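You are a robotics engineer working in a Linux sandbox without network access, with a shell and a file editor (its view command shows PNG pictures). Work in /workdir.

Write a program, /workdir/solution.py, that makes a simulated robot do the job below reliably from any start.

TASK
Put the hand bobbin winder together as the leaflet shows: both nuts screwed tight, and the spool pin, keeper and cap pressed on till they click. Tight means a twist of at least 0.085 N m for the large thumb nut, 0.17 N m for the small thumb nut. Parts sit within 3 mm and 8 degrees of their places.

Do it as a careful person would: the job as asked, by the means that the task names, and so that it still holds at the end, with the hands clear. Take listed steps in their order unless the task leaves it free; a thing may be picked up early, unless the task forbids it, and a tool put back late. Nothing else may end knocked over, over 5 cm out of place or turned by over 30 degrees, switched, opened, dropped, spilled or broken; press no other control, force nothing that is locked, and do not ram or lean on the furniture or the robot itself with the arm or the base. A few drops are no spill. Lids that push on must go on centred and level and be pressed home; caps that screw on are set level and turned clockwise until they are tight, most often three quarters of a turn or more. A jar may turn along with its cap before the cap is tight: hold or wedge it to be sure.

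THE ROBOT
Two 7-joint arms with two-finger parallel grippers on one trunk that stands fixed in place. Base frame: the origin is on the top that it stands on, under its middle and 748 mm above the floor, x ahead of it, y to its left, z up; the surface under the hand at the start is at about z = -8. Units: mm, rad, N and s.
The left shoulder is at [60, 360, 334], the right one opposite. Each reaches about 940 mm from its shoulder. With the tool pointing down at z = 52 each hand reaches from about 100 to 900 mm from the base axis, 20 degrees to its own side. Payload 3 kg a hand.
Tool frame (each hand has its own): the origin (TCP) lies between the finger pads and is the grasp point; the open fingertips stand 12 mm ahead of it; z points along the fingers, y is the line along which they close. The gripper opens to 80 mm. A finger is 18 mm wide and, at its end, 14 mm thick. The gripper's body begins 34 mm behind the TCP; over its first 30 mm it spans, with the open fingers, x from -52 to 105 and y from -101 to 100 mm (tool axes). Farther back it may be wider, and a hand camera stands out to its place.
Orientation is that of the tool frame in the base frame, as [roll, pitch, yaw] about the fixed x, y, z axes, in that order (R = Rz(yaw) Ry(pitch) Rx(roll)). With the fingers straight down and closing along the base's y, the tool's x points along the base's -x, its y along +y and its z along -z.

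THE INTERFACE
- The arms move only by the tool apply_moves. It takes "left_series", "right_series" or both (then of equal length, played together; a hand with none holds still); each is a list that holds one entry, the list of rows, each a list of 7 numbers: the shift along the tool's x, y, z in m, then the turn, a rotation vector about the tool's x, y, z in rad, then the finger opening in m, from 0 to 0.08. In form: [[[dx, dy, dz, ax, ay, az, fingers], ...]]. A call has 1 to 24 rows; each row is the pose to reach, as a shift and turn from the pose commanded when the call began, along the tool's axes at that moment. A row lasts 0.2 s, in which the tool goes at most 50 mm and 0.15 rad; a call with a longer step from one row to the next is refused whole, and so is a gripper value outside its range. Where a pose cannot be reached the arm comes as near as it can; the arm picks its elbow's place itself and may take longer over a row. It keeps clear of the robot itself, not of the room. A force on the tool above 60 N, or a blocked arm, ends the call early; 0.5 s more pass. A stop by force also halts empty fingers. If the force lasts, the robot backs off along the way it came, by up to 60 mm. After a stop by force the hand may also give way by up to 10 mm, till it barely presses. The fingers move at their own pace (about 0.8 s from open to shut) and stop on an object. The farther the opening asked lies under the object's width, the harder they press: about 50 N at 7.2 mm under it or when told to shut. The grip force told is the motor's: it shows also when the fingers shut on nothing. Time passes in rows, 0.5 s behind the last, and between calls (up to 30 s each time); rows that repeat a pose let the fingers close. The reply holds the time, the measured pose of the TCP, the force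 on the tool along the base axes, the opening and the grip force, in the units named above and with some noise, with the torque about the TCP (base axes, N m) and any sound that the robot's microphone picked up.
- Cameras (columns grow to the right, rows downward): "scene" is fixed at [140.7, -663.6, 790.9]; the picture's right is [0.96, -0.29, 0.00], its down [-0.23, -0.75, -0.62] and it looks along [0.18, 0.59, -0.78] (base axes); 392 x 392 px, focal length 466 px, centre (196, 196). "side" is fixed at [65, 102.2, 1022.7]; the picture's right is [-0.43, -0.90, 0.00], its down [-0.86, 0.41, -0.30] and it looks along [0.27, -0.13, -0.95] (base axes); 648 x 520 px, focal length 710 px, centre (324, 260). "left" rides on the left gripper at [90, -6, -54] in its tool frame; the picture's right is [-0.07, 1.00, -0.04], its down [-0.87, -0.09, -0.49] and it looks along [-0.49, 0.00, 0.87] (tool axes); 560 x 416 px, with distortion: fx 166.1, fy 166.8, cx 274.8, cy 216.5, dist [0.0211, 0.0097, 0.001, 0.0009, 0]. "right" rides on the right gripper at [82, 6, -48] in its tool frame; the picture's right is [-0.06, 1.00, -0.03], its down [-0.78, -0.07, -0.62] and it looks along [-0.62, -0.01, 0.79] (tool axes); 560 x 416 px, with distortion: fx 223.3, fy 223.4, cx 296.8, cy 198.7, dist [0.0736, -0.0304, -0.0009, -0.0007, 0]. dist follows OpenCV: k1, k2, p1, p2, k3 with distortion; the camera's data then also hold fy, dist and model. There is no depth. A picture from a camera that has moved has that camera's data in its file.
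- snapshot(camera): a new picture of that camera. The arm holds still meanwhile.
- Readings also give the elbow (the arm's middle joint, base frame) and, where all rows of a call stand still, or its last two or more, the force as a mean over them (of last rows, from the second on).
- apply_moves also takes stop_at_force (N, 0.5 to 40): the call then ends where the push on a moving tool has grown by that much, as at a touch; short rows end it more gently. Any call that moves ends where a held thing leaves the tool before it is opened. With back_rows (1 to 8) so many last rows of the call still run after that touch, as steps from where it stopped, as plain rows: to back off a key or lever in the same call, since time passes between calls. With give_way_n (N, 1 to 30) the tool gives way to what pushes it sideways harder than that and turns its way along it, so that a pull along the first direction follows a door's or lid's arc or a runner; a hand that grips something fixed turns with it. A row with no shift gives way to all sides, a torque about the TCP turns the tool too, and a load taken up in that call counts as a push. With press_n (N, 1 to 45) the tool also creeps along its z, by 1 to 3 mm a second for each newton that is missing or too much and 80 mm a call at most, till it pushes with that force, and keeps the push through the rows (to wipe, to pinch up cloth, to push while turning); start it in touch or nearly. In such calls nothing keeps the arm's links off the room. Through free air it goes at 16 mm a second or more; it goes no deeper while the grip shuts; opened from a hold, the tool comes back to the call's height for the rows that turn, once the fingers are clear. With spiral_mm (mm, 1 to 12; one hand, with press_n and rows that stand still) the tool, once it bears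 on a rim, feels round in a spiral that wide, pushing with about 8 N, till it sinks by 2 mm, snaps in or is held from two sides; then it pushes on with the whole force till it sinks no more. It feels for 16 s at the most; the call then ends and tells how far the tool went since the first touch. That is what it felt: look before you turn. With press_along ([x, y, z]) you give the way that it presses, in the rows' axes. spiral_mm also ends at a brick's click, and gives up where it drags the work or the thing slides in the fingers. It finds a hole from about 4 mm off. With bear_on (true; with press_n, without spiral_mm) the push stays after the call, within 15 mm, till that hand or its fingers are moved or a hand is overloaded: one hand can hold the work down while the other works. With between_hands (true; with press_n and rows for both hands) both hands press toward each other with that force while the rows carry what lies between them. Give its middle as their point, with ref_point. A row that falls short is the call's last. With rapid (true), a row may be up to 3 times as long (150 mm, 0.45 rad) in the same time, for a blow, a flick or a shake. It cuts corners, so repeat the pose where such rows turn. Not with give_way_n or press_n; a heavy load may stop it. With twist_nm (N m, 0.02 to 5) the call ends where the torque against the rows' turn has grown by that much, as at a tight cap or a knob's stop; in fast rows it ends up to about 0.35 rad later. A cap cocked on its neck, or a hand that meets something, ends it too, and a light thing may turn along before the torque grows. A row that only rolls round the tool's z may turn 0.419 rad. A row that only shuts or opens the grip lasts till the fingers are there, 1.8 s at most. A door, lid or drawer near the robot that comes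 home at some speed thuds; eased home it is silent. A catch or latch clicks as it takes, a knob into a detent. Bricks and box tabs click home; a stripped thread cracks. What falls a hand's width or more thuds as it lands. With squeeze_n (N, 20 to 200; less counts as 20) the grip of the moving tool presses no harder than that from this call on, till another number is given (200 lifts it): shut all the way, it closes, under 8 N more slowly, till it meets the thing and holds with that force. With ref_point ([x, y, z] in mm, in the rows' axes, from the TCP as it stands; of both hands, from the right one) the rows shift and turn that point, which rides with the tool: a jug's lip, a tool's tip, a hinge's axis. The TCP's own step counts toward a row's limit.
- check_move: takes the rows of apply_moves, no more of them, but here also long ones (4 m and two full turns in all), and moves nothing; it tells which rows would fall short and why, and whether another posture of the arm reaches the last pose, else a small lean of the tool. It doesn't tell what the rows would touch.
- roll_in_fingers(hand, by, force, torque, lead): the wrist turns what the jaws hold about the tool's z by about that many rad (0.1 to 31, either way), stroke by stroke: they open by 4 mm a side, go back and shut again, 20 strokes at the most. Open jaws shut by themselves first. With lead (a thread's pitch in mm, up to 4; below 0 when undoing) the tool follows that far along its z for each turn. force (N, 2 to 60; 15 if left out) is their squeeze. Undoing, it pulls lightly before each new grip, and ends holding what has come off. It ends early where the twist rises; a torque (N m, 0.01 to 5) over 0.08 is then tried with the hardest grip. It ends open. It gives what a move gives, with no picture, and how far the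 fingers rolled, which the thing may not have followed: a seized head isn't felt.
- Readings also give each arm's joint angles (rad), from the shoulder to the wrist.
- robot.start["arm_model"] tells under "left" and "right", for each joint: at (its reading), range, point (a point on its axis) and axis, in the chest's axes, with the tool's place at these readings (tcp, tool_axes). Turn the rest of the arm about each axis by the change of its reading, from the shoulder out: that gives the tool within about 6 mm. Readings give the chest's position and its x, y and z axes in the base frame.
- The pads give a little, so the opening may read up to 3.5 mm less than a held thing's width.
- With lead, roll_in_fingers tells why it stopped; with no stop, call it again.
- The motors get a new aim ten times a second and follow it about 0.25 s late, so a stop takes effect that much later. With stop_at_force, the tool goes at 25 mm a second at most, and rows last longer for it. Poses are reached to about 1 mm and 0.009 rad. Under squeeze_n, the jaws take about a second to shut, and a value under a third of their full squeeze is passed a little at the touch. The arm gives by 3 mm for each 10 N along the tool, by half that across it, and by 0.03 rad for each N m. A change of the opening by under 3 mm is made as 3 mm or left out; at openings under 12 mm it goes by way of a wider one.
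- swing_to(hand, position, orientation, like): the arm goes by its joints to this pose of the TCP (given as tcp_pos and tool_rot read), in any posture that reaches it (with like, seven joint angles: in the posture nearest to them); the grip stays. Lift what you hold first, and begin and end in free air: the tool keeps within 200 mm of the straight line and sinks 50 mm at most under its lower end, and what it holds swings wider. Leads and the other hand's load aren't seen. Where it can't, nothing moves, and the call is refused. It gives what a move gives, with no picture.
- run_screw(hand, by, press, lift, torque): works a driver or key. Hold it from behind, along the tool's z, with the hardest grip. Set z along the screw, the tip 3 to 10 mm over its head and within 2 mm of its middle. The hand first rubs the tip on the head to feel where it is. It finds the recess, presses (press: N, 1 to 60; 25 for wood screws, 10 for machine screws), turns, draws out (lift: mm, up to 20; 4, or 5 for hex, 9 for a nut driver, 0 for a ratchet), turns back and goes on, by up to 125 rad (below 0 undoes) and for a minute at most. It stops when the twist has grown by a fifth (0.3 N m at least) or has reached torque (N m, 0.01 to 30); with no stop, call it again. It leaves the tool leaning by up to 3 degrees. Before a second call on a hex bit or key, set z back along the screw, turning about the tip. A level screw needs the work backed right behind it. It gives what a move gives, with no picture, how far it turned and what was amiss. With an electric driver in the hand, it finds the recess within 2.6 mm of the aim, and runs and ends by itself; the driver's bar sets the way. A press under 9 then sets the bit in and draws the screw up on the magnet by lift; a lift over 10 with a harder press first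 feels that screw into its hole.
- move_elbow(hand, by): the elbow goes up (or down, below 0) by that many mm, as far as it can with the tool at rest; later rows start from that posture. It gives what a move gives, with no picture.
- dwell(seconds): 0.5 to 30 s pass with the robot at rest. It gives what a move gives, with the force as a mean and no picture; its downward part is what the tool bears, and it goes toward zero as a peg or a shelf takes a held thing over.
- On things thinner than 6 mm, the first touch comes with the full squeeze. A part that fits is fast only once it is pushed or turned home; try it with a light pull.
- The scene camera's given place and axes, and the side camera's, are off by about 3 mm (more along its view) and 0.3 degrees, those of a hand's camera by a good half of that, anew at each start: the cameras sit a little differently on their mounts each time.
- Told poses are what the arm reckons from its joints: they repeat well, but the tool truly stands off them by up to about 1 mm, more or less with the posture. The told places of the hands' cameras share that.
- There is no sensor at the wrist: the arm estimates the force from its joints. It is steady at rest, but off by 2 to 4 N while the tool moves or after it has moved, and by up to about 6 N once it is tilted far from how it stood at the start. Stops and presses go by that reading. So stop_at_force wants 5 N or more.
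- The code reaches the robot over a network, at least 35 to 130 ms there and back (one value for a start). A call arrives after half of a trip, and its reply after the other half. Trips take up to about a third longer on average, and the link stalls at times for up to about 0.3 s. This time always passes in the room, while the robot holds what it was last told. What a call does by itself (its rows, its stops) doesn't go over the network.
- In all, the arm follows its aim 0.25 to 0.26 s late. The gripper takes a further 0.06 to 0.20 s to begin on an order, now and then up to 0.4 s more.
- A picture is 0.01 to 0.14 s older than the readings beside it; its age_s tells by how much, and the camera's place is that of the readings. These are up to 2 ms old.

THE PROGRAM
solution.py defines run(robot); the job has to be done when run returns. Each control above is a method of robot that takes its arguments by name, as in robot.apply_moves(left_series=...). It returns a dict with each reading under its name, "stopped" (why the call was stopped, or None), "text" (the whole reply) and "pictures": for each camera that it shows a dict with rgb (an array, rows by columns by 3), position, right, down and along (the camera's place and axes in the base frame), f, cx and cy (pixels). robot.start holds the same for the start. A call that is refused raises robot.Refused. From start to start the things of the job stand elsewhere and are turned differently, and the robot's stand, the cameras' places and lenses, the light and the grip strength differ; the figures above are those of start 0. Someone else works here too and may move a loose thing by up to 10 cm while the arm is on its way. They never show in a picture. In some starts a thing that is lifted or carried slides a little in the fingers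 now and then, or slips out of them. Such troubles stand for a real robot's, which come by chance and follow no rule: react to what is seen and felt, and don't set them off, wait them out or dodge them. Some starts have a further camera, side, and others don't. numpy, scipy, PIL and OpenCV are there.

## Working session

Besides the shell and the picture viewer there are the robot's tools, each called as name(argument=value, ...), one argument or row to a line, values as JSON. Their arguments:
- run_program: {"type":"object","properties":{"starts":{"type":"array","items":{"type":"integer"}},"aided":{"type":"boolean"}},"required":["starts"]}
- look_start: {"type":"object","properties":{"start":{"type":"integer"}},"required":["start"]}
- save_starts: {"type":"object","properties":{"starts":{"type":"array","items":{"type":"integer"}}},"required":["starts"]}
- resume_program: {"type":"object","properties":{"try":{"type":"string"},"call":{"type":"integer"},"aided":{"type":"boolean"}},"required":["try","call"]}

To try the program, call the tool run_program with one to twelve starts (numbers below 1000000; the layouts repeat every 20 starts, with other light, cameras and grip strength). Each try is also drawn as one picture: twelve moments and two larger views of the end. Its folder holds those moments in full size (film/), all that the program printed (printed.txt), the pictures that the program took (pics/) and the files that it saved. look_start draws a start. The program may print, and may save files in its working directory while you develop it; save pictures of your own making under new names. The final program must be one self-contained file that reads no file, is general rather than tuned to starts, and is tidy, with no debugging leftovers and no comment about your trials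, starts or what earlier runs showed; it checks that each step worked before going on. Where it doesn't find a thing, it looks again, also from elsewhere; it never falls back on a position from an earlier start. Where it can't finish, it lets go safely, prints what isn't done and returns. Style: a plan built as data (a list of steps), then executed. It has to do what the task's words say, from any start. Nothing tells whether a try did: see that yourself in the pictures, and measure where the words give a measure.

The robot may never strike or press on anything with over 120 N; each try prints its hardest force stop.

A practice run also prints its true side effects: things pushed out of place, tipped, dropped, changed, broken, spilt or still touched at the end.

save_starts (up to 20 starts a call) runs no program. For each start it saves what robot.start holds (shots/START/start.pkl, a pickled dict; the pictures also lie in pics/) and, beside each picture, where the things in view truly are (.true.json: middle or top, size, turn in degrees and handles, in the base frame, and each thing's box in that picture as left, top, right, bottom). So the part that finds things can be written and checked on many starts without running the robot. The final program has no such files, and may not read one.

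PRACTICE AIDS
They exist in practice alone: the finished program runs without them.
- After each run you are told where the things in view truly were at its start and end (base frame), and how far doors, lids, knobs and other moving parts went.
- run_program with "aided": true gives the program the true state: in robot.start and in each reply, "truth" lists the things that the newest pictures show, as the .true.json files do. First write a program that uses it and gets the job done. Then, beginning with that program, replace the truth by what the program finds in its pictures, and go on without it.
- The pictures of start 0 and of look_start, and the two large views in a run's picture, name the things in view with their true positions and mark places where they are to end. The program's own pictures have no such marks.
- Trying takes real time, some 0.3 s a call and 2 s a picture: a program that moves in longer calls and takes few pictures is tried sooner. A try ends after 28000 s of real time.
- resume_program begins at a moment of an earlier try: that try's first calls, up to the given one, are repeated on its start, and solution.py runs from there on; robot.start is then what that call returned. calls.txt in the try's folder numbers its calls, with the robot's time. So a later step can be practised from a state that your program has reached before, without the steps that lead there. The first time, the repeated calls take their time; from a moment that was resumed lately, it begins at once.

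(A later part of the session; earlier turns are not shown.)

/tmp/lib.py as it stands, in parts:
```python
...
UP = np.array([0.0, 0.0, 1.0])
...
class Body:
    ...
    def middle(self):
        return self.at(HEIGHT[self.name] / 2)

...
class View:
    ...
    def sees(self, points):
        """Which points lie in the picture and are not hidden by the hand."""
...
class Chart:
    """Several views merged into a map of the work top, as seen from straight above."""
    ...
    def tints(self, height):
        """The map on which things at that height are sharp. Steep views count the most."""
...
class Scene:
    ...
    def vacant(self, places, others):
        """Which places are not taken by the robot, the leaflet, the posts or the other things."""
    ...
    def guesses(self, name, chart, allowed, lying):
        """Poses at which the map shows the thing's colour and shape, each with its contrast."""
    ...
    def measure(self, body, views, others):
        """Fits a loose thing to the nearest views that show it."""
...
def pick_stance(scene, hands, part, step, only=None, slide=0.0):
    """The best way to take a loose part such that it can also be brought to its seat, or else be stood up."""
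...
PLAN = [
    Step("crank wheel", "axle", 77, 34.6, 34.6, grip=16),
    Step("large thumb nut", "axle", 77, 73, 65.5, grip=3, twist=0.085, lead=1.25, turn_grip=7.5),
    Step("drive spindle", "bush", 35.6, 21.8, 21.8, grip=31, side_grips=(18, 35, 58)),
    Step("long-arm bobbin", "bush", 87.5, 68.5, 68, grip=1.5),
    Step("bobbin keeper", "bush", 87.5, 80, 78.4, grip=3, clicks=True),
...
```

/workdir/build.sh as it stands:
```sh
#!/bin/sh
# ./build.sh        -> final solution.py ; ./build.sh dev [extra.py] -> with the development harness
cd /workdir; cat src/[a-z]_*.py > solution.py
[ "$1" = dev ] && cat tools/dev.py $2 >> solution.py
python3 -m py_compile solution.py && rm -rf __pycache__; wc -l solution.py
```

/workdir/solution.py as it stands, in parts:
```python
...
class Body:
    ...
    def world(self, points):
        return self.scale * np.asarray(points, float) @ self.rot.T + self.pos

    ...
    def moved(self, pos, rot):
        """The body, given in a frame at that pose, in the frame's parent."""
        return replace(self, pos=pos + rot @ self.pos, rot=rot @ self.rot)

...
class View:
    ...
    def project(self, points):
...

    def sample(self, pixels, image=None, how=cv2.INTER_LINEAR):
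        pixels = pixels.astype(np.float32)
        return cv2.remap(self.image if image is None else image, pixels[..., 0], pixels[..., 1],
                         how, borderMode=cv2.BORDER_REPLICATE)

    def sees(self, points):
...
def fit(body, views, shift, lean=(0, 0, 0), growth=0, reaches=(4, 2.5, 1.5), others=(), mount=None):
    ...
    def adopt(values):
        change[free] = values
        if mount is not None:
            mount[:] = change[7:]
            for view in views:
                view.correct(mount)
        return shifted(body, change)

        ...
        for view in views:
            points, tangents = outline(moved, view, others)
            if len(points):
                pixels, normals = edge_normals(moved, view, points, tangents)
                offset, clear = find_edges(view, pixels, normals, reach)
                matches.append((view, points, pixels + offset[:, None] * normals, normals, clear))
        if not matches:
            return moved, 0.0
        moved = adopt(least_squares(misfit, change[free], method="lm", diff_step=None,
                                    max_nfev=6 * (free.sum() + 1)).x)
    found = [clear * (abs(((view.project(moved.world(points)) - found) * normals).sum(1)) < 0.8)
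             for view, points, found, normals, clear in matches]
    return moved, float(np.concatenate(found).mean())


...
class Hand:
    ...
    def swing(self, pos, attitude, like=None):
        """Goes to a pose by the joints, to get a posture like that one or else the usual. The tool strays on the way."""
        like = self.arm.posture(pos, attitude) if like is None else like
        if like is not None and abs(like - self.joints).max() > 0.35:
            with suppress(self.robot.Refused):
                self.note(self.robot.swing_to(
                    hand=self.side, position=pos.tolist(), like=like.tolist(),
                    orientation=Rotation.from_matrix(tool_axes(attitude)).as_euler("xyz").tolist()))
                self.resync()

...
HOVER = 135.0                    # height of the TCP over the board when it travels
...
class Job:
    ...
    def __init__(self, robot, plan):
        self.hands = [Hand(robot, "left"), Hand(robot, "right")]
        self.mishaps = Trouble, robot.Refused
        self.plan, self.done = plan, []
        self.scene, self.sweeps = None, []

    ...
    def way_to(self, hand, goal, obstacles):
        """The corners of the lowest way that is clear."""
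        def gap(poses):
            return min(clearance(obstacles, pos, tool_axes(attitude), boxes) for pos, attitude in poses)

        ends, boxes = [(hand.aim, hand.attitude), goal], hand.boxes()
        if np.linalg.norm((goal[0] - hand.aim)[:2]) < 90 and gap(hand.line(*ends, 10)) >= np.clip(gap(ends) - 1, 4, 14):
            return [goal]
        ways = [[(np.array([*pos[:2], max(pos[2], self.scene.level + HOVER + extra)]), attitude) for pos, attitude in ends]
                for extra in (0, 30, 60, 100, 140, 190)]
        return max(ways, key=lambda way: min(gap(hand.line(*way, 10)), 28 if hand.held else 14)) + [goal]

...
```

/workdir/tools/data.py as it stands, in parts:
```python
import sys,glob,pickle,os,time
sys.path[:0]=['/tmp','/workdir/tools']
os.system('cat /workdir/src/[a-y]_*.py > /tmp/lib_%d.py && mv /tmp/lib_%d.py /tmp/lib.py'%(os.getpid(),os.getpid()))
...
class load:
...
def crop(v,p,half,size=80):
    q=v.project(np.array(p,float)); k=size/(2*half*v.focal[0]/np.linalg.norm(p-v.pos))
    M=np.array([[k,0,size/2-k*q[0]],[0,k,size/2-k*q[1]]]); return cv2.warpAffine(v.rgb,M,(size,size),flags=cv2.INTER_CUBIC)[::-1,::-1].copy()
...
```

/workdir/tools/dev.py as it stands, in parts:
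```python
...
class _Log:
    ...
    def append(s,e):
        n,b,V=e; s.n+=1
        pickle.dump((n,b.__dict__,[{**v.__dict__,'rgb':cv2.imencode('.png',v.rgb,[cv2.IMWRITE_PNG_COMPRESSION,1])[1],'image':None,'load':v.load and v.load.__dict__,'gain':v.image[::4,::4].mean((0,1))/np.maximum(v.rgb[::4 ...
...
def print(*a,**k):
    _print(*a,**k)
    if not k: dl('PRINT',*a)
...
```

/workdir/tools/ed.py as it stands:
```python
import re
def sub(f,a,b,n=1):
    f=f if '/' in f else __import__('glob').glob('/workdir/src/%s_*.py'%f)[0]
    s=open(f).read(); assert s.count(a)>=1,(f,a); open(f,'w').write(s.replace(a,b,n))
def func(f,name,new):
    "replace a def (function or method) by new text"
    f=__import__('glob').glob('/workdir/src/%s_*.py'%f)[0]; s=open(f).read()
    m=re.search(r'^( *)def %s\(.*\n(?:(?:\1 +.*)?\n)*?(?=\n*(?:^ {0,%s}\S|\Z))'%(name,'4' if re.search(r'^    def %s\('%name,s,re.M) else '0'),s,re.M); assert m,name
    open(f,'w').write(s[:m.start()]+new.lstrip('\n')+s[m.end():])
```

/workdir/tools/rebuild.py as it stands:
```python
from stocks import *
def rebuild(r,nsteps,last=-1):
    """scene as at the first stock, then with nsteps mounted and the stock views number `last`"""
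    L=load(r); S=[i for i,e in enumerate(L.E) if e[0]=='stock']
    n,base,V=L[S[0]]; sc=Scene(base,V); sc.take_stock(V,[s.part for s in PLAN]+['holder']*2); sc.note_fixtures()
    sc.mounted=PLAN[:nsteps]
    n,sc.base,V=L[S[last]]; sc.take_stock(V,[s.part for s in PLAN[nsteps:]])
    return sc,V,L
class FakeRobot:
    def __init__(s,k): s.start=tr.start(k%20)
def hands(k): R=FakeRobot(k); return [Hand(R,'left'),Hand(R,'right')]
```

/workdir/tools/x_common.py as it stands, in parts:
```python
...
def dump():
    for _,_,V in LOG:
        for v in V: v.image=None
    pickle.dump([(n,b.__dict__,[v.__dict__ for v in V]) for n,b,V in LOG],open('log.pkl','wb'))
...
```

```bash
cd /workdir && grep -n "sample(" src/*.py tools/*.py | grep -v "def " | cut -c1-150; python3 - <<'E'
import sys; sys.path.insert(0,'/workdir/tools')
from ed import *
sub('b','''    def sample(self, pixels, image=None, how=cv2.INTER_LINEAR):
        pixels = pixels.astype(np.float32)
        return cv2.remap(self.image if image is None else image, pixels[..., 0], pixels[..., 1],
                         how, borderMode=cv2.BORDER_REPLICATE)
''','''    def sample(self, pixels, how=cv2.INTER_LINEAR):
        pixels = pixels.astype(np.float32)
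        return cv2.remap(self.image, pixels[..., 0], pixels[..., 1], how, borderMode=cv2.BORDER_REPLICATE)
''')
sub('b','''        moved = adopt(least_squares(misfit, change[free], method="lm", diff_step=None,
                                    max_nfev=6 * (free.sum() + 1)).x)
    found = [clear * (abs(((view.project(moved.world(points)) - found) * normals).sum(1)) < 0.8)
             for view, points, found, normals, clear in matches]
    return moved, float(np.concatenate(found).mean())
''','''        moved = adopt(least_squares(misfit, change[free], method="lm", max_nfev=6 * (free.sum() + 1)).x)
    hits = [clear * (abs(((view.project(moved.world(points)) - found) * normals).sum(1)) < 0.8)
            for view, points, found, normals, clear in matches]
    return moved, float(np.concatenate(hits).mean())
''')
sub('e','''"""Goes to a pose by the joints, to get a posture like that one or else the usual. The tool strays on the way."""''','''"""Goes to a pose by the joints, in a posture like that one or else the usual. The tool strays meanwhile."""''')
sub('g','''        ways = [[(np.array([*pos[:2], max(pos[2], self.scene.level + HOVER + extra)]), attitude) for pos, attitude in ends]
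                for extra in (0, 30, 60, 100, 140, 190)]
''','''        ways = [[(np.array([*pos[:2], max(pos[2], height)]), attitude) for pos, attitude in ends]
                for height in self.scene.level + HOVER + np.array([0, 30, 60, 100, 140, 190])]
''')
sub('g','''        self.mishaps = Trouble, robot.Refused
''','''        self.mishaps = Trouble, robot.Refused, ValueError  # the last is what comes of a degenerate fit
''')
E
./build.sh; awk 'length>120' solution.py; grep -n -B3 "^# -----" solution.py | grep -v "^--" | cut -c1-50 | head -40; ./build.sh dev
```

```text
src/b_vision.py:138:    colour = sum(view.sample(line + k * along, how=cv2.INTER_CUBIC) for k in (-1, 0, 1)) / 3
src/c_search.py:35:            total, weights = total + weight * tint(view.sample(view.project(points))), weights + weight
src/d_scene.py:58:    grey = view.sample(view.project(side)).mean((1, 2)) + 1
src/g_job.py:139:        colours = [view.sample(view.project(plate)[None])[0][view.sees(plate)] for view in views]
tools/data.py:45:    return np.median(np.vstack([v.sample(v.project(P)[None])[0][v.sees(P)] for v in C]),0)
tools/vis0.py:76:    I=sum(v.sample(G+o*t[:,None]) for o in (-1,0,1))/3
tools/x_drop.py:22:    _S['which']=R.sample(range(int(_S['tip']),12),5 if _S['tip'] else 7); dl('PLANNED',_S['tip'],sorted(_S['which']))
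1772 solution.py
10-from scipy.spatial.distance import cdist
11-from scipy.spatial.transform import Rotation
12-
13:# ---------------------------------------------
159-
160-
161-
162:# --------------------------------------------
361-    return max(fits, key=lambda result: result
362-
363-
364:# --------------------------------------------
433-    return base if share > 0.5 else None
434-
435-
436:# --------------------------------------------
711-        return np.vstack([*map(skin, bodies), 
712-
713-
714:# --------------------------------------------
989-        return View(picture, self.pos, self.ro
990-
991-
992:# --------------------------------------------
1191-    return min(options, key=lambda stance: st
1192-
1193-
1194:# -------------------------------------------
1724-                self.free_hands()
1725-        raise Trouble(f"the {step.part} could
1726-
1727:# -------------------------------------------
1860 solution.py
```

run_program(
  starts=[240,241,242,244,245,246,247,249],
)

```text
start 240: the program ran to its end; ended at 1498 s after 737 calls; force stops 0; side effects: none; picture: runs/058_start240/film.png
truly, at the start (base frame, mm): crank wheel middle [407.0, -228.0, 18.0], turned -138.0 degrees; drive spindle middle [514.0, 28.0, 32.0], turned 117.0 degrees; long-arm bobbin middle [313.0, 327.0, 6.0], turned -178.0 degrees; tension disc middle [390.0, 201.0, 14.0], turned -95.0 degrees; tension disc middle [398.0, 266.0, 14.0], turned -110.0 degrees; tension spring middle [371.0, -394.0, 8.0], turned 97.0 degrees; large spool middle [463.0, 53.0, 30.0], turned -29.0 degrees; large thumb nut middle [296.0, -402.0, 8.0], turned 39.0 degrees; bobbin keeper middle [321.0, 147.0, 8.0], turned 4.0 degrees; small thumb nut middle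 [305.0, -222.0, 8.0], turned -100.0 degrees; spool pin middle [538.0, 239.0, 7.0], turned -71.0 degrees; spool cap middle [442.0, -393.0, 9.0], turned 42.0 degrees; bobbin winder leaflet middle [636.0, -60.0, 124.0], turned -97.0 degrees; project board middle [363.0, -39.0, 5.0], turned -96.0 degrees; winder base middle [331.0, -35.0, 37.0], turned -96.0 degrees
truly, at the end (base frame, mm): crank wheel middle [329.0, -81.0, 51.0], turned -98.0 degrees; drive spindle middle [308.0, -21.0, 52.0], turned 74.0 degrees; long-arm bobbin middle [308.0, -21.0, 68.0], turned 178.0 degrees; tension disc middle [307.0, 42.0, 36.0], turned -110.0 degrees; tension disc middle [307.0, 42.0, 40.0], turned -136.0 degrees; tension spring middle [307.0, 43.0, 50.0], turned 162.0 degrees; large spool middle [370.0, 40.0, 72.0], turned -3.0 degrees; large thumb nut middle [328.0, -81.0, 68.0], turned -107.0 degrees; bobbin keeper middle [308.0, -21.0, 81.0], turned 7.0 degrees; small thumb nut middle [307.0, 43.0, 64.0], turned -142.0 degrees; spool pin middle [370.0, 40.0, 67.0], turned 22.0 degrees; spool cap middle [370.0, 40.0, 109.0], turned 99.0 degrees
The winder is put together.
confirmed 12 real 2039 cpu 59 mem 258

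start 241: the program ran to its end; ended at 1443 s after 712 calls; force stops 0; side effects: none; picture: runs/058_start241/film.png
truly, at the start (base frame, mm): crank wheel middle [388.0, -160.0, 22.0], turned -123.0 degrees; drive spindle middle [441.0, -33.0, 36.0], turned 71.0 degrees; long-arm bobbin middle [290.0, -308.0, 10.0], turned -60.0 degrees; tension disc middle [308.0, 297.0, 19.0], turned 102.0 degrees; tension disc middle [306.0, 362.0, 19.0], turned -69.0 degrees; tension spring middle [430.0, 345.0, 13.0], turned 110.0 degrees; large spool middle [427.0, 208.0, 34.0], turned 139.0 degrees; large thumb nut middle [306.0, -142.0, 12.0], turned -10.0 degrees; bobbin keeper middle [496.0, -318.0, 3.0], turned 2.0 degrees; small thumb nut middle [416.0, 403.0, 12.0], turned -81.0 degrees; spool pin middle [331.0, 469.0, 13.0], turned 82.0 degrees; spool cap middle [346.0, -308.0, 13.0], turned -11.0 degrees; bobbin winder leaflet middle [580.0, 117.0, 128.0], turned -88.0 degrees; project board middle [318.0, 56.0, 9.0], turned -88.0 degrees; winder base middle [286.0, 55.0, 41.0], turned -88.0 degrees
truly, at the end (base frame, mm): crank wheel middle [291.0, 11.0, 55.0], turned -89.0 degrees; drive spindle middle [262.0, 67.0, 56.0], turned 164.0 degrees; long-arm bobbin middle [262.0, 67.0, 72.0], turned -11.0 degrees; tension disc middle [251.0, 131.0, 44.0], turned 22.0 degrees; tension disc middle [251.0, 130.0, 40.0], turned 90.0 degrees; tension spring middle [251.0, 130.0, 54.0], turned 13.0 degrees; large spool middle [315.0, 136.0, 76.0], turned 86.0 degrees; large thumb nut middle [290.0, 11.0, 72.0], turned -17.0 degrees; bobbin keeper middle [262.0, 67.0, 85.0], turned 107.0 degrees; small thumb nut middle [251.0, 130.0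, 68.0], turned -62.0 degrees; spool pin middle [314.0, 137.0, 71.0], turned 63.0 degrees; spool cap middle [314.0, 137.0, 113.0], turned 15.0 degrees; laundry tub middle [555.0, -840.0, 33.0], turned -84.0 degrees
The winder is put together.
confirmed 12 real 2013 cpu 69 mem 257

start 242: the program ran to its end; ended at 1328 s after 711 calls; force stops 0; side effects: none; picture: runs/058_start242/film.png
truly, at the start (base frame, mm): crank wheel middle [474.0, -138.0, 23.0], turned -55.0 degrees; drive spindle middle [492.0, -25.0, 37.0], turned -103.0 degrees; long-arm bobbin middle [486.0, 387.0, 11.0], turned -70.0 degrees; tension disc middle [378.0, 292.0, 19.0], turned -72.0 degrees; tension disc middle [374.0, 358.0, 19.0], turned 99.0 degrees; tension spring middle [531.0, -349.0, 13.0], turned -40.0 degrees; large spool middle [494.0, 267.0, 35.0], turned -94.0 degrees; large thumb nut middle [376.0, -320.0, 12.0], turned -124.0 degrees; bobbin keeper middle [378.0, 401.0, 13.0], turned -17.0 degrees; small thumb nut middle [529.0, -262.0, 12.0], turned -28.0 degrees; spool pin middle [299.0, 397.0, 18.0], turned 136.0 degrees; spool cap middle [460.0, -294.0, 14.0], turned 40.0 degrees; bobbin winder leaflet middle [667.0, 80.0, 129.0], turned -86.0 degrees; winder base middle [362.0, 43.0, 42.0], turned -86.0 degrees; project board middle [395.0, 46.0, 10.0], turned -86.0 degrees
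truly, at the end (base frame, mm): crank wheel middle [367.0, -2.0, 56.0], turned -37.0 degrees; drive spindle middle [337.0, 55.0, 58.0], turned -119.0 degrees; long-arm bobbin middle [337.0, 55.0, 74.0], turned -97.0 degrees; tension disc middle [325.0, 118.0, 46.0], turned -102.0 degrees; tension disc middle [324.0, 118.0, 41.0], turned 149.0 degrees; tension spring middle [325.0, 118.0, 56.0], turned 19.0 degrees; large spool middle [389.0, 128.0, 78.0], turned -128.0 degrees; large thumb nut middle [367.0, -2.0, 75.0], turned 117.0 degrees; bobbin keeper middle [337.0, 55.0, 87.0], turned -14.0 degrees; small thumb nut middle [324.0, 119.0, 70.0], turned -8.0 degrees; spool pin middle [389.0, 127.0, 74.0], turned -95.0 degrees; spool cap middle [389.0, 127.0, 116.0], turned 87.0 degrees
The winder is put together.
confirmed 12 real 1804 cpu 66 mem 258

start 244: the program ran to its end; ended at 1573 s after 826 calls; force stops 0; side effects: none; picture: runs/058_start244/film.png
truly, at the start (base frame, mm): crank wheel middle [492.0, -90.0, 28.0], turned -133.0 degrees; drive spindle middle [478.0, 149.0, 42.0], turned 17.0 degrees; long-arm bobbin middle [302.0, -272.0, 15.0], turned 26.0 degrees; tension disc middle [394.0, 303.0, 24.0], turned -98.0 degrees; tension disc middle [396.0, 372.0, 24.0], turned -91.0 degrees; tension spring middle [525.0, -300.0, 17.0], turned 72.0 degrees; large spool middle [512.0, 78.0, 40.0], turned 179.0 degrees; large thumb nut middle [313.0, -149.0, 16.0], turned -14.0 degrees; bobbin keeper middle [449.0, 437.0, 17.0], turned 13.0 degrees; small thumb nut middle [411.0, 416.0, 16.0], turned 30.0 degrees; spool pin middle [327.0, 337.0, 22.0], turned 148.0 degrees; spool cap middle [527.0, -199.0, 18.0],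 turned -155.0 degrees; bobbin winder leaflet middle [664.0, 43.0, 132.0], turned -91.0 degrees; project board middle [389.0, 49.0, 14.0], turned -91.0 degrees; winder base middle [355.0, 50.0, 48.0], turned -91.0 degrees
truly, at the end (base frame, mm): crank wheel middle [356.0, 1.0, 62.0], turned -160.0 degrees; drive spindle middle [330.0, 63.0, 64.0], turned 19.0 degrees; long-arm bobbin middle [330.0, 63.0, 81.0], turned 70.0 degrees; tension disc middle [322.0, 130.0, 51.0], turned 149.0 degrees; tension disc middle [322.0, 130.0, 46.0], turned -102.0 degrees; tension spring middle [323.0, 131.0, 61.0], turned 125.0 degrees; large spool middle [389.0, 133.0, 84.0], turned 132.0 degrees; large thumb nut middle [356.0, 1.0, 81.0], turned 167.0 degrees; bobbin keeper middle [330.0, 63.0, 94.0], turned -57.0 degrees; small thumb nut middle [323.0, 130.0, 76.0], turned 123.0 degrees; spool pin middle [389.0, 133.0, 80.0], turned -64.0 degrees; spool cap middle [389.0, 133.0, 123.0], turned -104.0 degrees; laundry tub middle [569.0, -860.0, 34.0], turned -87.0 degrees
crank wheel: it slipped out of the fingers
tension disc: it slipped out of the fingers
small thumb nut: it slipped out of the fingers
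The winder is put together.
confirmed 12 real 1986 cpu 72 mem 257

start 245: the program ran to its end; ended at 1475 s after 822 calls; force stops 0; side effects: none; picture: runs/058_start245/film.png
truly, at the start (base frame, mm): crank wheel middle [514.0, -248.0, 23.0], turned 72.0 degrees; drive spindle middle [514.0, 28.0, 37.0], turned 4.0 degrees; long-arm bobbin middle [451.0, 322.0, 10.0], turned -14.0 degrees; tension disc middle [377.0, 187.0, 19.0], turned -67.0 degrees; tension disc middle [369.0, 256.0, 19.0], turned 96.0 degrees; tension spring middle [359.0, 324.0, 13.0], turned 150.0 degrees; large spool middle [529.0, -132.0, 35.0], turned -174.0 degrees; large thumb nut middle [349.0, -423.0, 12.0], turned -43.0 degrees; bobbin keeper middle [549.0, -411.0, 12.0], turned 124.0 degrees; small thumb nut middle [384.0, -269.0, 12.0], turned -22.0 degrees; spool pin middle [513.0, 231.0, 18.0], turned -102.0 degrees; spool cap middle [446.0, -429.0, 13.0], turned -95.0 degrees; bobbin winder leaflet middle [679.0, -35.0, 128.0], turned -84.0 degrees; winder base middle [372.0, -70.0, 43.0], turned -84.0 degrees; project board middle [406.0, -67.0, 9.0], turned -84.0 degrees
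truly, at the end (base frame, mm): crank wheel middle [382.0, -119.0, 58.0], turned 116.0 degrees; drive spindle middle [347.0, -61.0, 59.0], turned -8.0 degrees; long-arm bobbin middle [346.0, -61.0, 76.0], turned -2.0 degrees; tension disc middle [331.0, 3.0, 42.0], turned -79.0 degrees; tension disc middle [331.0, 4.0, 47.0], turned 73.0 degrees; tension spring middle [298.0, 120.0, 12.0], turned 135.0 degrees; large spool middle [529.0, -132.0, 35.0], turned -174.0 degrees; large thumb nut middle [382.0, -119.0, 76.0], turned -103.0 degrees; bobbin keeper middle [347.0, -61.0, 89.0], turned -173.0 degrees; small thumb nut middle [384.0, -269.0, 12.0], turned -22.0 degrees; spool pin middle [514.0, 231.0, 18.0], turned -102.0 degrees; spool cap middle [446.0, -429.0, 13.0], turned -95.0 degrees
truly, parts that move: door lever turns from 0 (shut) to 40 (open) degrees: -0 at the start, -0 to -0 on the way, -0 at the end
tension spring: it slipped out of the fingers
tension spring: it lay on its side and has to be stood up first
tension spring: it was not found
tension spring: it was not found
tension spring: it was not found
tension spring: it was not found
tension spring: it was not found
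Stopped: the tension spring could not be put on. Not done: tension spring, small thumb nut, spool pin, large spool, spool cap
confirmed 7 real 1496 cpu 83 mem 269

start 246: the program ran to its end; ended at 1406 s after 705 calls; force stops 0; side effects: none; picture: runs/058_start246/film.png
truly, at the start (base frame, mm): crank wheel middle [454.0, -252.0, 24.0], turned -55.0 degrees; drive spindle middle [494.0, 57.0, 37.0], turned 119.0 degrees; long-arm bobbin middle [451.0, -396.0, 11.0], turned 31.0 degrees; tension disc middle [350.0, 210.0, 20.0], turned -93.0 degrees; tension disc middle [343.0, 276.0, 20.0], turned 77.0 degrees; tension spring middle [477.0, -323.0, 14.0], turned -148.0 degrees; large spool middle [443.0, 35.0, 35.0], turned 171.0 degrees; large thumb nut middle [498.0, -406.0, 13.0], turned -148.0 degrees; bobbin keeper middle [277.0, 304.0, 13.0], turned -153.0 degrees; small thumb nut middle [491.0, 228.0, 13.0], turned 37.0 degrees; spool pin middle [457.0, 347.0, 18.0], turned 26.0 degrees; spool cap middle [320.0, -345.0, 14.0], turned -33.0 degrees; bobbin winder leaflet middle [636.0, 6.0, 129.0], turned -84.0 degrees; winder base middle [342.0, -39.0, 43.0], turned -84.0 degrees; project board middle [375.0, -35.0, 10.0], turned -84.0 degrees
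truly, at the end (base frame, mm): crank wheel middle [350.0, -84.0, 57.0], turned -107.0 degrees; drive spindle middle [318.0, -27.0, 58.0], turned 73.0 degrees; long-arm bobbin middle [318.0, -28.0, 75.0], turned 111.0 degrees; tension disc middle [303.0, 36.0, 42.0], turned -41.0 degrees; tension disc middle [303.0, 36.0, 46.0], turned -171.0 degrees; tension spring middle [304.0, 37.0, 56.0], turned -95.0 degrees; large spool middle [367.0, 47.0, 78.0], turned 120.0 degrees; large thumb nut middle [350.0, -83.0, 75.0], turned -66.0 degrees; bobbin keeper middle [318.0, -27.0, 88.0], turned -161.0 degrees; small thumb nut middle [303.0, 36.0, 70.0], turned 27.0 degrees; spool pin middle [367.0, 47.0, 74.0], turned 113.0 degrees; spool cap middle [367.0, 47.0, 116.0], turned -9.0 degrees
truly, parts that move: door lever turns from 0 (shut) to 40 (open) degrees: -0 at the start, -0 to -0 on the way, -0 at the end
The winder is put together.
confirmed 12 real 1878 cpu 52 mem 259

start 247: the program ran to its end; ended at 1414 s after 713 calls; force stops 0; side effects: none; picture: runs/058_start247/film.png
truly, at the start (base frame, mm): crank wheel middle [444.0, -250.0, 21.0], turned 76.0 degrees; drive spindle middle [405.0, 71.0, 35.0], turned 154.0 degrees; long-arm bobbin middle [409.0, -424.0, 8.0], turned 113.0 degrees; tension disc middle [386.0, 180.0, 17.0], turned -111.0 degrees; tension disc middle [392.0, 248.0, 17.0], turned -101.0 degrees; tension spring middle [304.0, 161.0, 11.0], turned 122.0 degrees; large spool middle [482.0, -86.0, 33.0], turned 102.0 degrees; large thumb nut middle [315.0, -231.0, 10.0], turned 68.0 degrees; bobbin keeper middle [286.0, -394.0, 10.0], turned -145.0 degrees; small thumb nut middle [512.0, 257.0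, 10.0], turned -131.0 degrees; spool pin middle [349.0, 338.0, 12.0], turned 106.0 degrees; spool cap middle [339.0, -449.0, 11.0], turned 61.0 degrees; bobbin winder leaflet middle [638.0, -95.0, 126.0], turned -95.0 degrees; project board middle [364.0, -72.0, 7.0], turned -95.0 degrees; winder base middle [330.0, -69.0, 41.0], turned -95.0 degrees
truly, at the end (base frame, mm): crank wheel middle [328.0, -117.0, 55.0], turned 143.0 degrees; drive spindle middle [306.0, -54.0, 56.0], turned 169.0 degrees; long-arm bobbin middle [306.0, -54.0, 73.0], turned -174.0 degrees; tension disc middle [304.0, 12.0, 39.0], turned -137.0 degrees; tension disc middle [303.0, 12.0, 44.0], turned -138.0 degrees; tension spring middle [304.0, 12.0, 54.0], turned -174.0 degrees; large spool middle [370.0, 11.0, 77.0], turned 74.0 degrees; large thumb nut middle [328.0, -117.0, 73.0], turned -19.0 degrees; bobbin keeper middle [306.0, -54.0, 86.0], turned -143.0 degrees; small thumb nut middle [303.0, 12.0, 69.0], turned -18.0 degrees; spool pin middle [369.0, 11.0, 72.0], turned -109.0 degrees; spool cap middle [369.0, 11.0, 116.0], turned 163.0 degrees
The winder is put together.
confirmed 12 real 1987 cpu 70 mem 258

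start 249: the program ran to its end; ended at 1422 s after 725 calls; force stops 0; side effects: none; picture: runs/058_start249/film.png
truly, at the start (base frame, mm): crank wheel middle [462.0, -222.0, 21.0], turned -121.0 degrees; drive spindle middle [319.0, 61.0, 35.0], turned 25.0 degrees; long-arm bobbin middle [505.0, -318.0, 8.0], turned -136.0 degrees; tension disc middle [318.0, 167.0, 17.0], turned -65.0 degrees; tension disc middle [312.0, 235.0, 17.0], turned -100.0 degrees; tension spring middle [460.0, -402.0, 11.0], turned 27.0 degrees; large spool middle [471.0, 84.0, 33.0], turned -130.0 degrees; large thumb nut middle [373.0, -417.0, 10.0], turned -98.0 degrees; bobbin keeper middle [396.0, 223.0, 10.0], turned 91.0 degrees; small thumb nut middle [278.0, 208.0, 10.0], turned 150.0 degrees; spool pin middle [240.0, 260.0, 15.0], turned 43.0 degrees; spool cap middle [505.0, -396.0, 11.0], turned 135.0 degrees; bobbin winder leaflet middle [616.0, -56.0, 126.0], turned -84.0 degrees; project board middle [342.0, -83.0, 7.0], turned -84.0 degrees; winder base middle [309.0, -86.0, 40.0], turned -84.0 degrees
truly, at the end (base frame, mm): crank wheel middle [317.0, -133.0, 55.0], turned 85.0 degrees; drive spindle middle [283.0, -76.0, 56.0], turned 41.0 degrees; long-arm bobbin middle [284.0, -76.0, 73.0], turned -67.0 degrees; tension disc middle [268.0, -12.0, 39.0], turned 15.0 degrees; tension disc middle [268.0, -11.0, 44.0], turned -177.0 degrees; tension spring middle [268.0, -12.0, 54.0], turned 92.0 degrees; large spool middle [333.0, 0.0, 76.0], turned 154.0 degrees; large thumb nut middle [317.0, -133.0, 73.0], turned -119.0 degrees; bobbin keeper middle [283.0, -76.0, 86.0], turned 85.0 degrees; small thumb nut middle [268.0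, -12.0, 68.0], turned 139.0 degrees; spool pin middle [333.0, -1.0, 72.0], turned -83.0 degrees; spool cap middle [333.0, -1.0, 115.0], turned -168.0 degrees; door lever middle [673.0, 834.0, 274.0], turned to -0.0 degrees (shut 0.0, open 40.0)
truly, parts that move: door lever turns from 0 (shut) to 40 (open) degrees: -0 at the start, -0 to -0 on the way, -0 at the end
The winder is put together.
confirmed 12 real 1938 cpu 74 mem 257
```

```bash
cd /workdir; W=230 ./dv 058_start245 "STEP tension spring" | grep -v "swing_to\|off aim" | head -50; grep -B4 "slipped out" runs/058_start244/dev.txt | grep "left the tool" | sed 's/  */ /g' | cut -c1-130
```

```text
 784 #405 STEP tension spring
 795 #414 follow 63 tension spring [359.47 323.88 12.85] [-0.47 -0.1 -0.56] ax [0. 0. 1.] q 0.74 
 795 #414 stance left [359.44 323.88 20.79] [-2.91 0.15 0. ] cost 3.4
 807 #420 left {'squeeze_n': 20} [359.8,323.8,20.2] F [1.0,0.3,0.3] M -0.12 w 14.2 
 807 #420 held [1.63 -0. 15.5 ] tilt 0.155
 812 #423 left [309.4,102.1,140.1] F [1.0,0.2,0.6] M 0.06 w 0.0 heard: thud | stopped in row 8 (left hand): the held thing left the tool
 815 #425 PRINT tension spring: it slipped out of the fingers
 874 #465 stock 64 5 of 5 [('pool cap',447,-428,13),('humb nut',384,-269,12),('ge spool',529,-131,36),('pool pin',514,231,19,'L'),('n spring',304,125,12)]
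 892 #475 follow 65 tension spring [303.86 125.3 12.39] GONE
 901 #481 follow 66 tension spring [303.86 125.3 12.39] [-0.76 -2.08 -2.97] ax [0.65 0.76 0.02] q 0.53 
 936 #495 follow 67 tension spring [303.1 123.22 9.42] [-0.96 1.31 3.25] ax [0.69 0.72 0.07] q 0.74 
 936 #495 stance right [307.77 130.4 22.32] [0.81 -0.7 0. ] cost 6.5
 951 #501 right {'squeeze_n': 20} [307.5,130.4,22.5] F [0.2,-1.3,-0.2] M -0.16 w 13.9 
 951 #501 held [5.33 -0. 17.94] tilt 0.807
 953 #502 PRINT tension spring: it lay on its side and has to be stood up first
 956 #504 right [307.1,130.3,132.1] F [-1.3,-1.2,-1.1] M -0.11 w 0.0 stopped in row 10 (right hand): the held thing left the tool
1023 #550 stock 68 5 of 5 [('pool cap',447,-428,13),('humb nut',384,-269,12),('ge spool',529,-131,36),('pool pin',514,231,19,'L'),('n spring',300,118,17,'L')]
1038 #559 follow 69 tension spring [300.46 118.13 16.71] [-3.56 3.23 -9.1 ] ax [0.67 0.74 0.03] q 0.73 
1104 #600 stock 70 4 of 5 [('pool cap',447,-428,13),('humb nut',384,-269,12),('ge spool',529,-131,36),('pool pin',514,231,19,'L')]
1161 #640 stock 71 4 of 5 [('pool cap',447,-428,13),('humb nut',384,-269,12),('ge spool',529,-131,36),('pool pin',514,231,19,'L')]
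1220 #680 stock 72 4 of 5 [('pool cap',447,-428,13),('humb nut',384,-269,12),('ge spool',529,-131,36),('pool pin',514,231,19,'L')]
1220 #680 PRINT tension spring: it was not found
1248 #696 fit 73 locate_base base d [-0.16 0.15 0.36] w [0. 0. 0.04] q 0.86 s 0.9787
1248 #696 fit 74 <genexpr> tension spring d [-2.06 -1.02 -0.43] w [0. 0. 0.] q 0.22 
1274 #710 fit 75 locate_base base d [0.6 -0.27 -0.59] w [0. 0. 0.59] q 0.91 s 0.9798
1274 #710 fit 76 <genexpr> tension spring d [-0.67 1.5 2.15] w [0. 0. 0.] q 0.28 
1274 #710 PRINT tension spring: it was not found
1305 #728 fit 77 locate_base base d [-0.45 -0.1 0.22] w [0. 0. -0.56] q 0.87 s 0.9802
1305 #728 fit 78 <genexpr> tension spring d [-1.23 -1.33 -1.54] w [0. 0. 0.] q 0.14 
1339 #748 fit 79 locate_base base d [0.71 0.08 -0.58] w [0. 0. 0.85] q 0.95 s 0.9825
1339 #748 fit 80 <genexpr> tension spring d [-1.2 0.77 2.32] w [0. 0. 0.] q 0.25 
1339 #748 PRINT tension spring: it was not found
1373 #767 fit 81 locate_base base d [-0.56 -0.38 0.07] w [0. 0. -0.91] q 0.87 s 0.9829
1373 #767 fit 82 <genexpr> tension spring d [-1.22 -1.4 -1.78] w [0. 0. 0.] q 0.18 
1401 #781 fit 83 locate_base base d [-0.12 0.37 0.33] w [0. 0. 0.61] q 0.91 s 0.9825
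1401 #781 fit 84 <genexpr> tension spring d [-0.72 -1.36 -0.2 ] w [0. 0. 0.] q 0.28 
1401 #781 PRINT tension spring: it was not found
1434 #800 fit 85 locate_base base d [0.27 -1.08 -1.28] w [0. 0. -0.69] q 0.85 s 0.9869
1434 #800 fit 86 <genexpr> tension spring d [-1.57 -1.39 -2.01] w [0. 0. 0.] q 0.23 
1460 #814 fit 87 locate_base base d [0.5 0.78 0.3 ] w [0. 0. 0.79] q 0.96 s 0.9850
1460 #814 fit 88 <genexpr> tension spring d [0.42 2.01 0.97] w [0. 0. 0.] q 0.39 
1460 #814 PRINT tension spring: it was not found
1473 #820 PRINT Stopped: the tension spring could not be put on. Not done: tension spring,small thumb nut,spool pin,large spool,spool cap
1474 #822 PRINT confirmed 7 real 1496 cpu 83 mem 269
 139 #81 apply_moves right [491.9, -90.5, 143.8] F [0.2, 0.7, 0.0] M -0.15 w 0.0 stopped in row 4 (right hand): the held thing lef
 777 #436 apply_moves left [323.6, 129.1, 97.9] F [0.3, -2.7, -1.8] M -0.04 w 0.0 stopped in row 6 (left hand): the held thing lef
 956 #548 apply_moves left [411.1, 416.4, 133.3] F [0.3, -1.8, -2.6] M -0.13 w 0.0 stopped in row 3 (left hand): the held thing le
```

```bash
cd /workdir && sed -n 1,44p tools/data.py; cat tools/stocks.py | head -20; ./py <<'E'
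from rebuild import *
L=load('058_start245')
import PIL.Image as I
rows=[]
for k in (68,70,71,69):
    n,b,V=L[k]; p=np.array([298,120,12.]); ims=[]
    W=sorted([v for v in V if v.sees(p)],key=lambda v:np.linalg.norm(v.pos-p))[:5]
    print(k,[int(np.linalg.norm(v.pos-p)) for v in W])
    for v in W:
        c=v.project(p[None])[0].astype(int); ims.append(np.array(I.fromarray(v.rgb).crop((c[0]-30,c[1]-24,c[0]+30,c[1]+24)).resize((240,192),I.BICUBIC)))
    rows.append(np.hstack(ims+[ims[0]*0]*(5-len(ims))))
I.fromarray(np.vstack(rows)).save('v/a.png')
E
```

```text
import sys,glob,pickle,os,time
sys.path[:0]=['/tmp','/workdir/tools']
os.system('cat /workdir/src/[a-y]_*.py > /tmp/lib_%d.py && mv /tmp/lib_%d.py /tmp/lib.py'%(os.getpid(),os.getpid()))
sys.dont_write_bytecode=True
from lib import *
import lib,tr
np.set_printoptions(precision=2,suppress=True,linewidth=170)
def mkview(d):
    if d['rgb'].ndim<3: d['rgb']=cv2.imdecode(d['rgb'],1)
    pic=dict(rgb=d['rgb'],f=d['focal'][0],fy=d['focal'][1],cx=d['centre'][0],cy=d['centre'][1],dist=d['dist'],position=d['told'][0],right=d['told'][1][:,0],down=d['told'][1][:,1],along=d['told'][1][:,2])
    v=View(pic,d['tcp'],d['tool'],d['opening'],np.zeros(6),d.get('gain',1.0)); v.pos,v.axes=d['pos'],d['axes']; v.load=d.get('load') and mkbody(d['load']); return v
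def mkbody(b): return Body(b['name'],b['pos'],b['rot'],b['scale'],b['rows'])
class load:
    def __init__(s,r):
        if '/' not in r: r='/workdir/runs/'+r
        f=open(r+'/log.pkl','rb'); s.E=[]
        while 1:
            try: e=pickle.load(f)
            except Exception: break
            s.E+=e if isinstance(e,list) else [e]
    def __len__(s): return len(s.E)
    def __getitem__(s,i):
        n,b,V=s.E[i]; return n,mkbody(b),[mkview(dict(v)) for v in V]
SURVEYS=sorted(glob.glob('/workdir/runs/009_*')+glob.glob('/workdir/runs/010_*'))
def survey(r):
    L=load(r); return L[0][2]+L[2][2],L[1][2]+L[3][2],L[1][1],pickle.load(open(r+'/truth.pkl','rb'))
def sheet(ims,n,f='/workdir/v/a.png'):
    ims=list(ims)
    while len(ims)%n: ims.append(ims[0]*0)
    cv2.imwrite(f,np.vstack([np.hstack(ims[i:i+n]) for i in range(0,len(ims),n)])[:,:,::-1])
def crop(v,p,half,size=80):
    q=v.project(np.array(p,float)); k=size/(2*half*v.focal[0]/np.linalg.norm(p-v.pos))
    M=np.array([[k,0,size/2-k*q[0]],[0,k,size/2-k*q[1]]]); return cv2.warpAffine(v.rgb,M,(size,size),flags=cv2.INTER_CUBIC)[::-1,::-1].copy()
def overlay(v,P,pad=15,size=300):
    q=v.project(P); lo=q.min(0)-pad; hi=q.max(0)+pad; k=size/(hi-lo).max(); m=(lo+hi)/2
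    M=np.array([[k,0,size/2-k*m[0]],[0,k,size/2-k*m[1]]])
    im=cv2.warpAffine(v.rgb,M,(size,size),flags=cv2.INTER_CUBIC); im=(255*(im/255.)**0.75).astype(np.uint8)
    for p in q*k+M[:,2]: im[min(size-1,int(round(p[1]))),min(size-1,int(round(p[0])))]=(0,255,0)
    return im[::-1,::-1].copy()
def show(b,v,size=300,others=()):
    P=outline(b,v,others)[0]
    return overlay(v,b.world(P),size=size) if len(P)>1 else np.zeros((size,size,3),np.uint8)
def white(C,base):
    P=base.world([(x,y,21) for x in range(-100,101,20) for y in (-55,-10,15,55)])
from data import *
def stock(r):
    if r in SURVEYS: V,C,base,T=balanced(r)
    else:
        L=load(r); n,base,V=next(x for x in L if x[0]=='stock')
        if r.split('/')[-1]<'015':
          for k in (0,1):
            w=white(L[k][2],base)
            for v in V[6*k:6*k+6]: v.image=(v.rgb/w*[170,165,140]).astype(np.float32)
    return V,base,tr.truth(int(r.split('start')[1])%20)
def allruns(*a): return SURVEYS+[r for x in a for r in sorted(glob.glob('/workdir/runs/%s*'%x)) if os.path.exists(r+'/log.pkl') and os.path.getsize(r+'/log.pkl')>1e6]
68 [266, 292, 326, 347, 374]
70 [277, 284, 301, 308, 309]
71 [266, 292, 313, 334, 356]
69 [156, 162, 231]
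```

View /workdir/v/a.png

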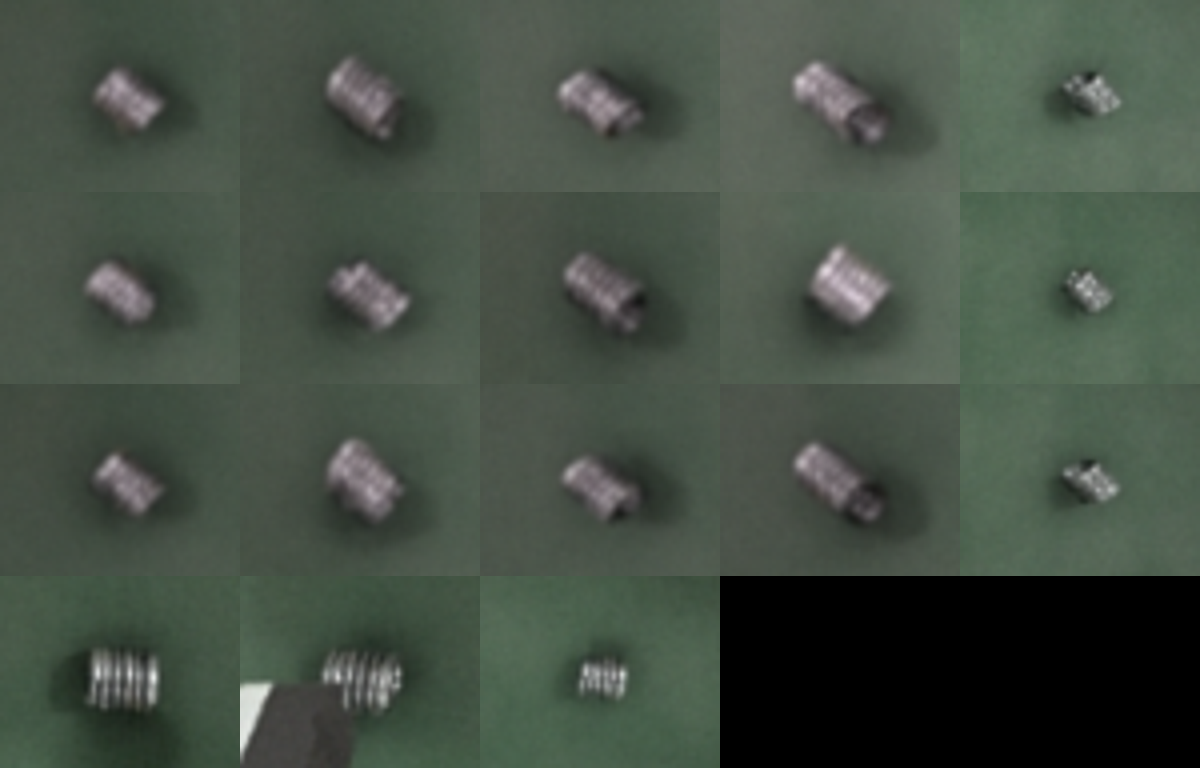

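```bash
cd /workdir && ./py <<'E'
from rebuild import *
sc,V,L=rebuild('058_start245',7,2); H=hands(5); st=PLAN[7]
p=np.array([298,120,12.]); nm='tension spring'
print(sc.level,[(b.name[-6:],b.pos.round()) for b in sc.fixtures])
others=[b for b in sc.loose if b.name!=nm]
for k in (64,68,70,71,72):
    n,b,V=L[k]; ch=Chart(V); al=sc.vacant(ch.grid,others+sc.fixtures)&ch.covered
    i,j=((p[:2]-ch.grid[0,0])/2).round().astype(int); print(k,'tint',ch.tints(14.)[i-1:i+2,j-1:j+2].mean((0,1)))
    for ly in (False,True):
        for c,g in sc.guesses(nm,ch,al,ly):
            if np.linalg.norm(g.middle-p)<20 or not ly: f,q=sc.measure(g,V,others); print('   ',ly,'c %.2f q %.2f'%(c,q),g.middle.round(),f.middle.round())
n,b,V=L[69]; print(b.middle,b.axis); sc.loose=others+[b]
for dz in (0,2,4.5):
    bb=replace(b,pos=b.pos+dz*UP); sc.loose=others+[bb]; s=pick_stance(sc,H,bb,st); print(dz,s and (s.hand.side,s.cost,s.pos,s.attitude))
pickle.dump(sc,open('v/sc245.pkl','wb'))
E
```

```text
4.76015749202109 [('holder', array([377., 187.,   5.])), ('holder', array([370., 256.,   5.])), ('holder', array([479., 209.,   5.])), ('holder', array([385., 119.,   5.]))]
64 tint [-0.05 -0.03  4.66]
    False c 0.64 q 0.48 [304. 126.  12.] [304. 125.  12.]
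    False c 0.20 q 0.20 [ 608. -246.    3.] [ 606. -247.    2.]
    False c 0.18 q 0.20 [ 554. -122.   12.] [ 554. -123.   13.]
    True c 0.68 q 0.35 [302. 126.  12.] [300. 128.  17.]
    True c 0.68 q 0.40 [302. 126.  12.] [306. 121.  16.]
68 tint [-0.01 -0.01  4.74]
    False c 0.64 q 0.40 [298. 120.  12.] [298. 120.  12.]
    False c 0.33 q 0.19 [344. -34.  33.] [343. -35.  33.]
    False c 0.16 q 0.38 [ 556. -148.   12.] [ 553. -147.   12.]
    True c 0.68 q 0.49 [298. 120.  12.] [300. 118.  17.]
    True c 0.68 q 0.47 [298. 120.  12.] [298. 121.  19.]
70 tint [-0.01 -0.01  4.72]
    False c 0.64 q 0.37 [298. 120.  12.] [298. 120.  12.]
    False c 0.16 q 0.14 [ 542. -102.   12.] [ 545. -102.   12.]
    False c 0.16 q 0.18 [312. -78.  33.] [314. -78.  33.]
    False c 0.16 q 0.16 [312. -78.  12.] [313. -78.  13.]
    True c 0.68 q 0.44 [298. 120.  12.] [300. 119.  13.]
    True c 0.68 q 0.28 [298. 120.  12.] [297. 122.  14.]
71 tint [-0.02 -0.01  4.7 ]
    False c 0.65 q 0.43 [298. 120.  12.] [298. 120.  12.]
    False c 0.20 q 0.33 [ 554. -118.   12.] [ 551. -118.   12.]
    False c 0.16 q 0.29 [ 556. -154.   12.] [ 555. -153.   12.]
    True c 0.68 q 0.31 [298. 120.  12.] [296. 120.  12.]
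    True c 0.68 q 0.36 [298. 120.  12.] [297. 121.  12.]
72 tint [-0.02 -0.01  4.73]
    False c 0.65 q 0.41 [298. 120.  12.] [298. 120.  12.]
    False c 0.20 q 0.24 [ 608. -246.    3.] [ 608. -248.    3.]
    False c 0.15 q 0.42 [ 596. -148.    3.] [ 593. -148.    2.]
    True c 0.69 q 0.36 [298. 120.  12.] [299. 116.  19.]
    True c 0.69 q 0.31 [298. 120.  12.] [298. 120.  12.]
[296.9  121.35   7.61] [0.67 0.74 0.03]
0 None
2 ('right', np.float64(36.55438074195287), array([294.58, 118.8 ,  20.77]), array([0.83, 0.3 , 0.  ]))
4.5 ('left', np.float64(6.560964814143045), array([302.68, 127.73,  22.32]), array([ 0.83, -0.7 ,  0.  ]))
```

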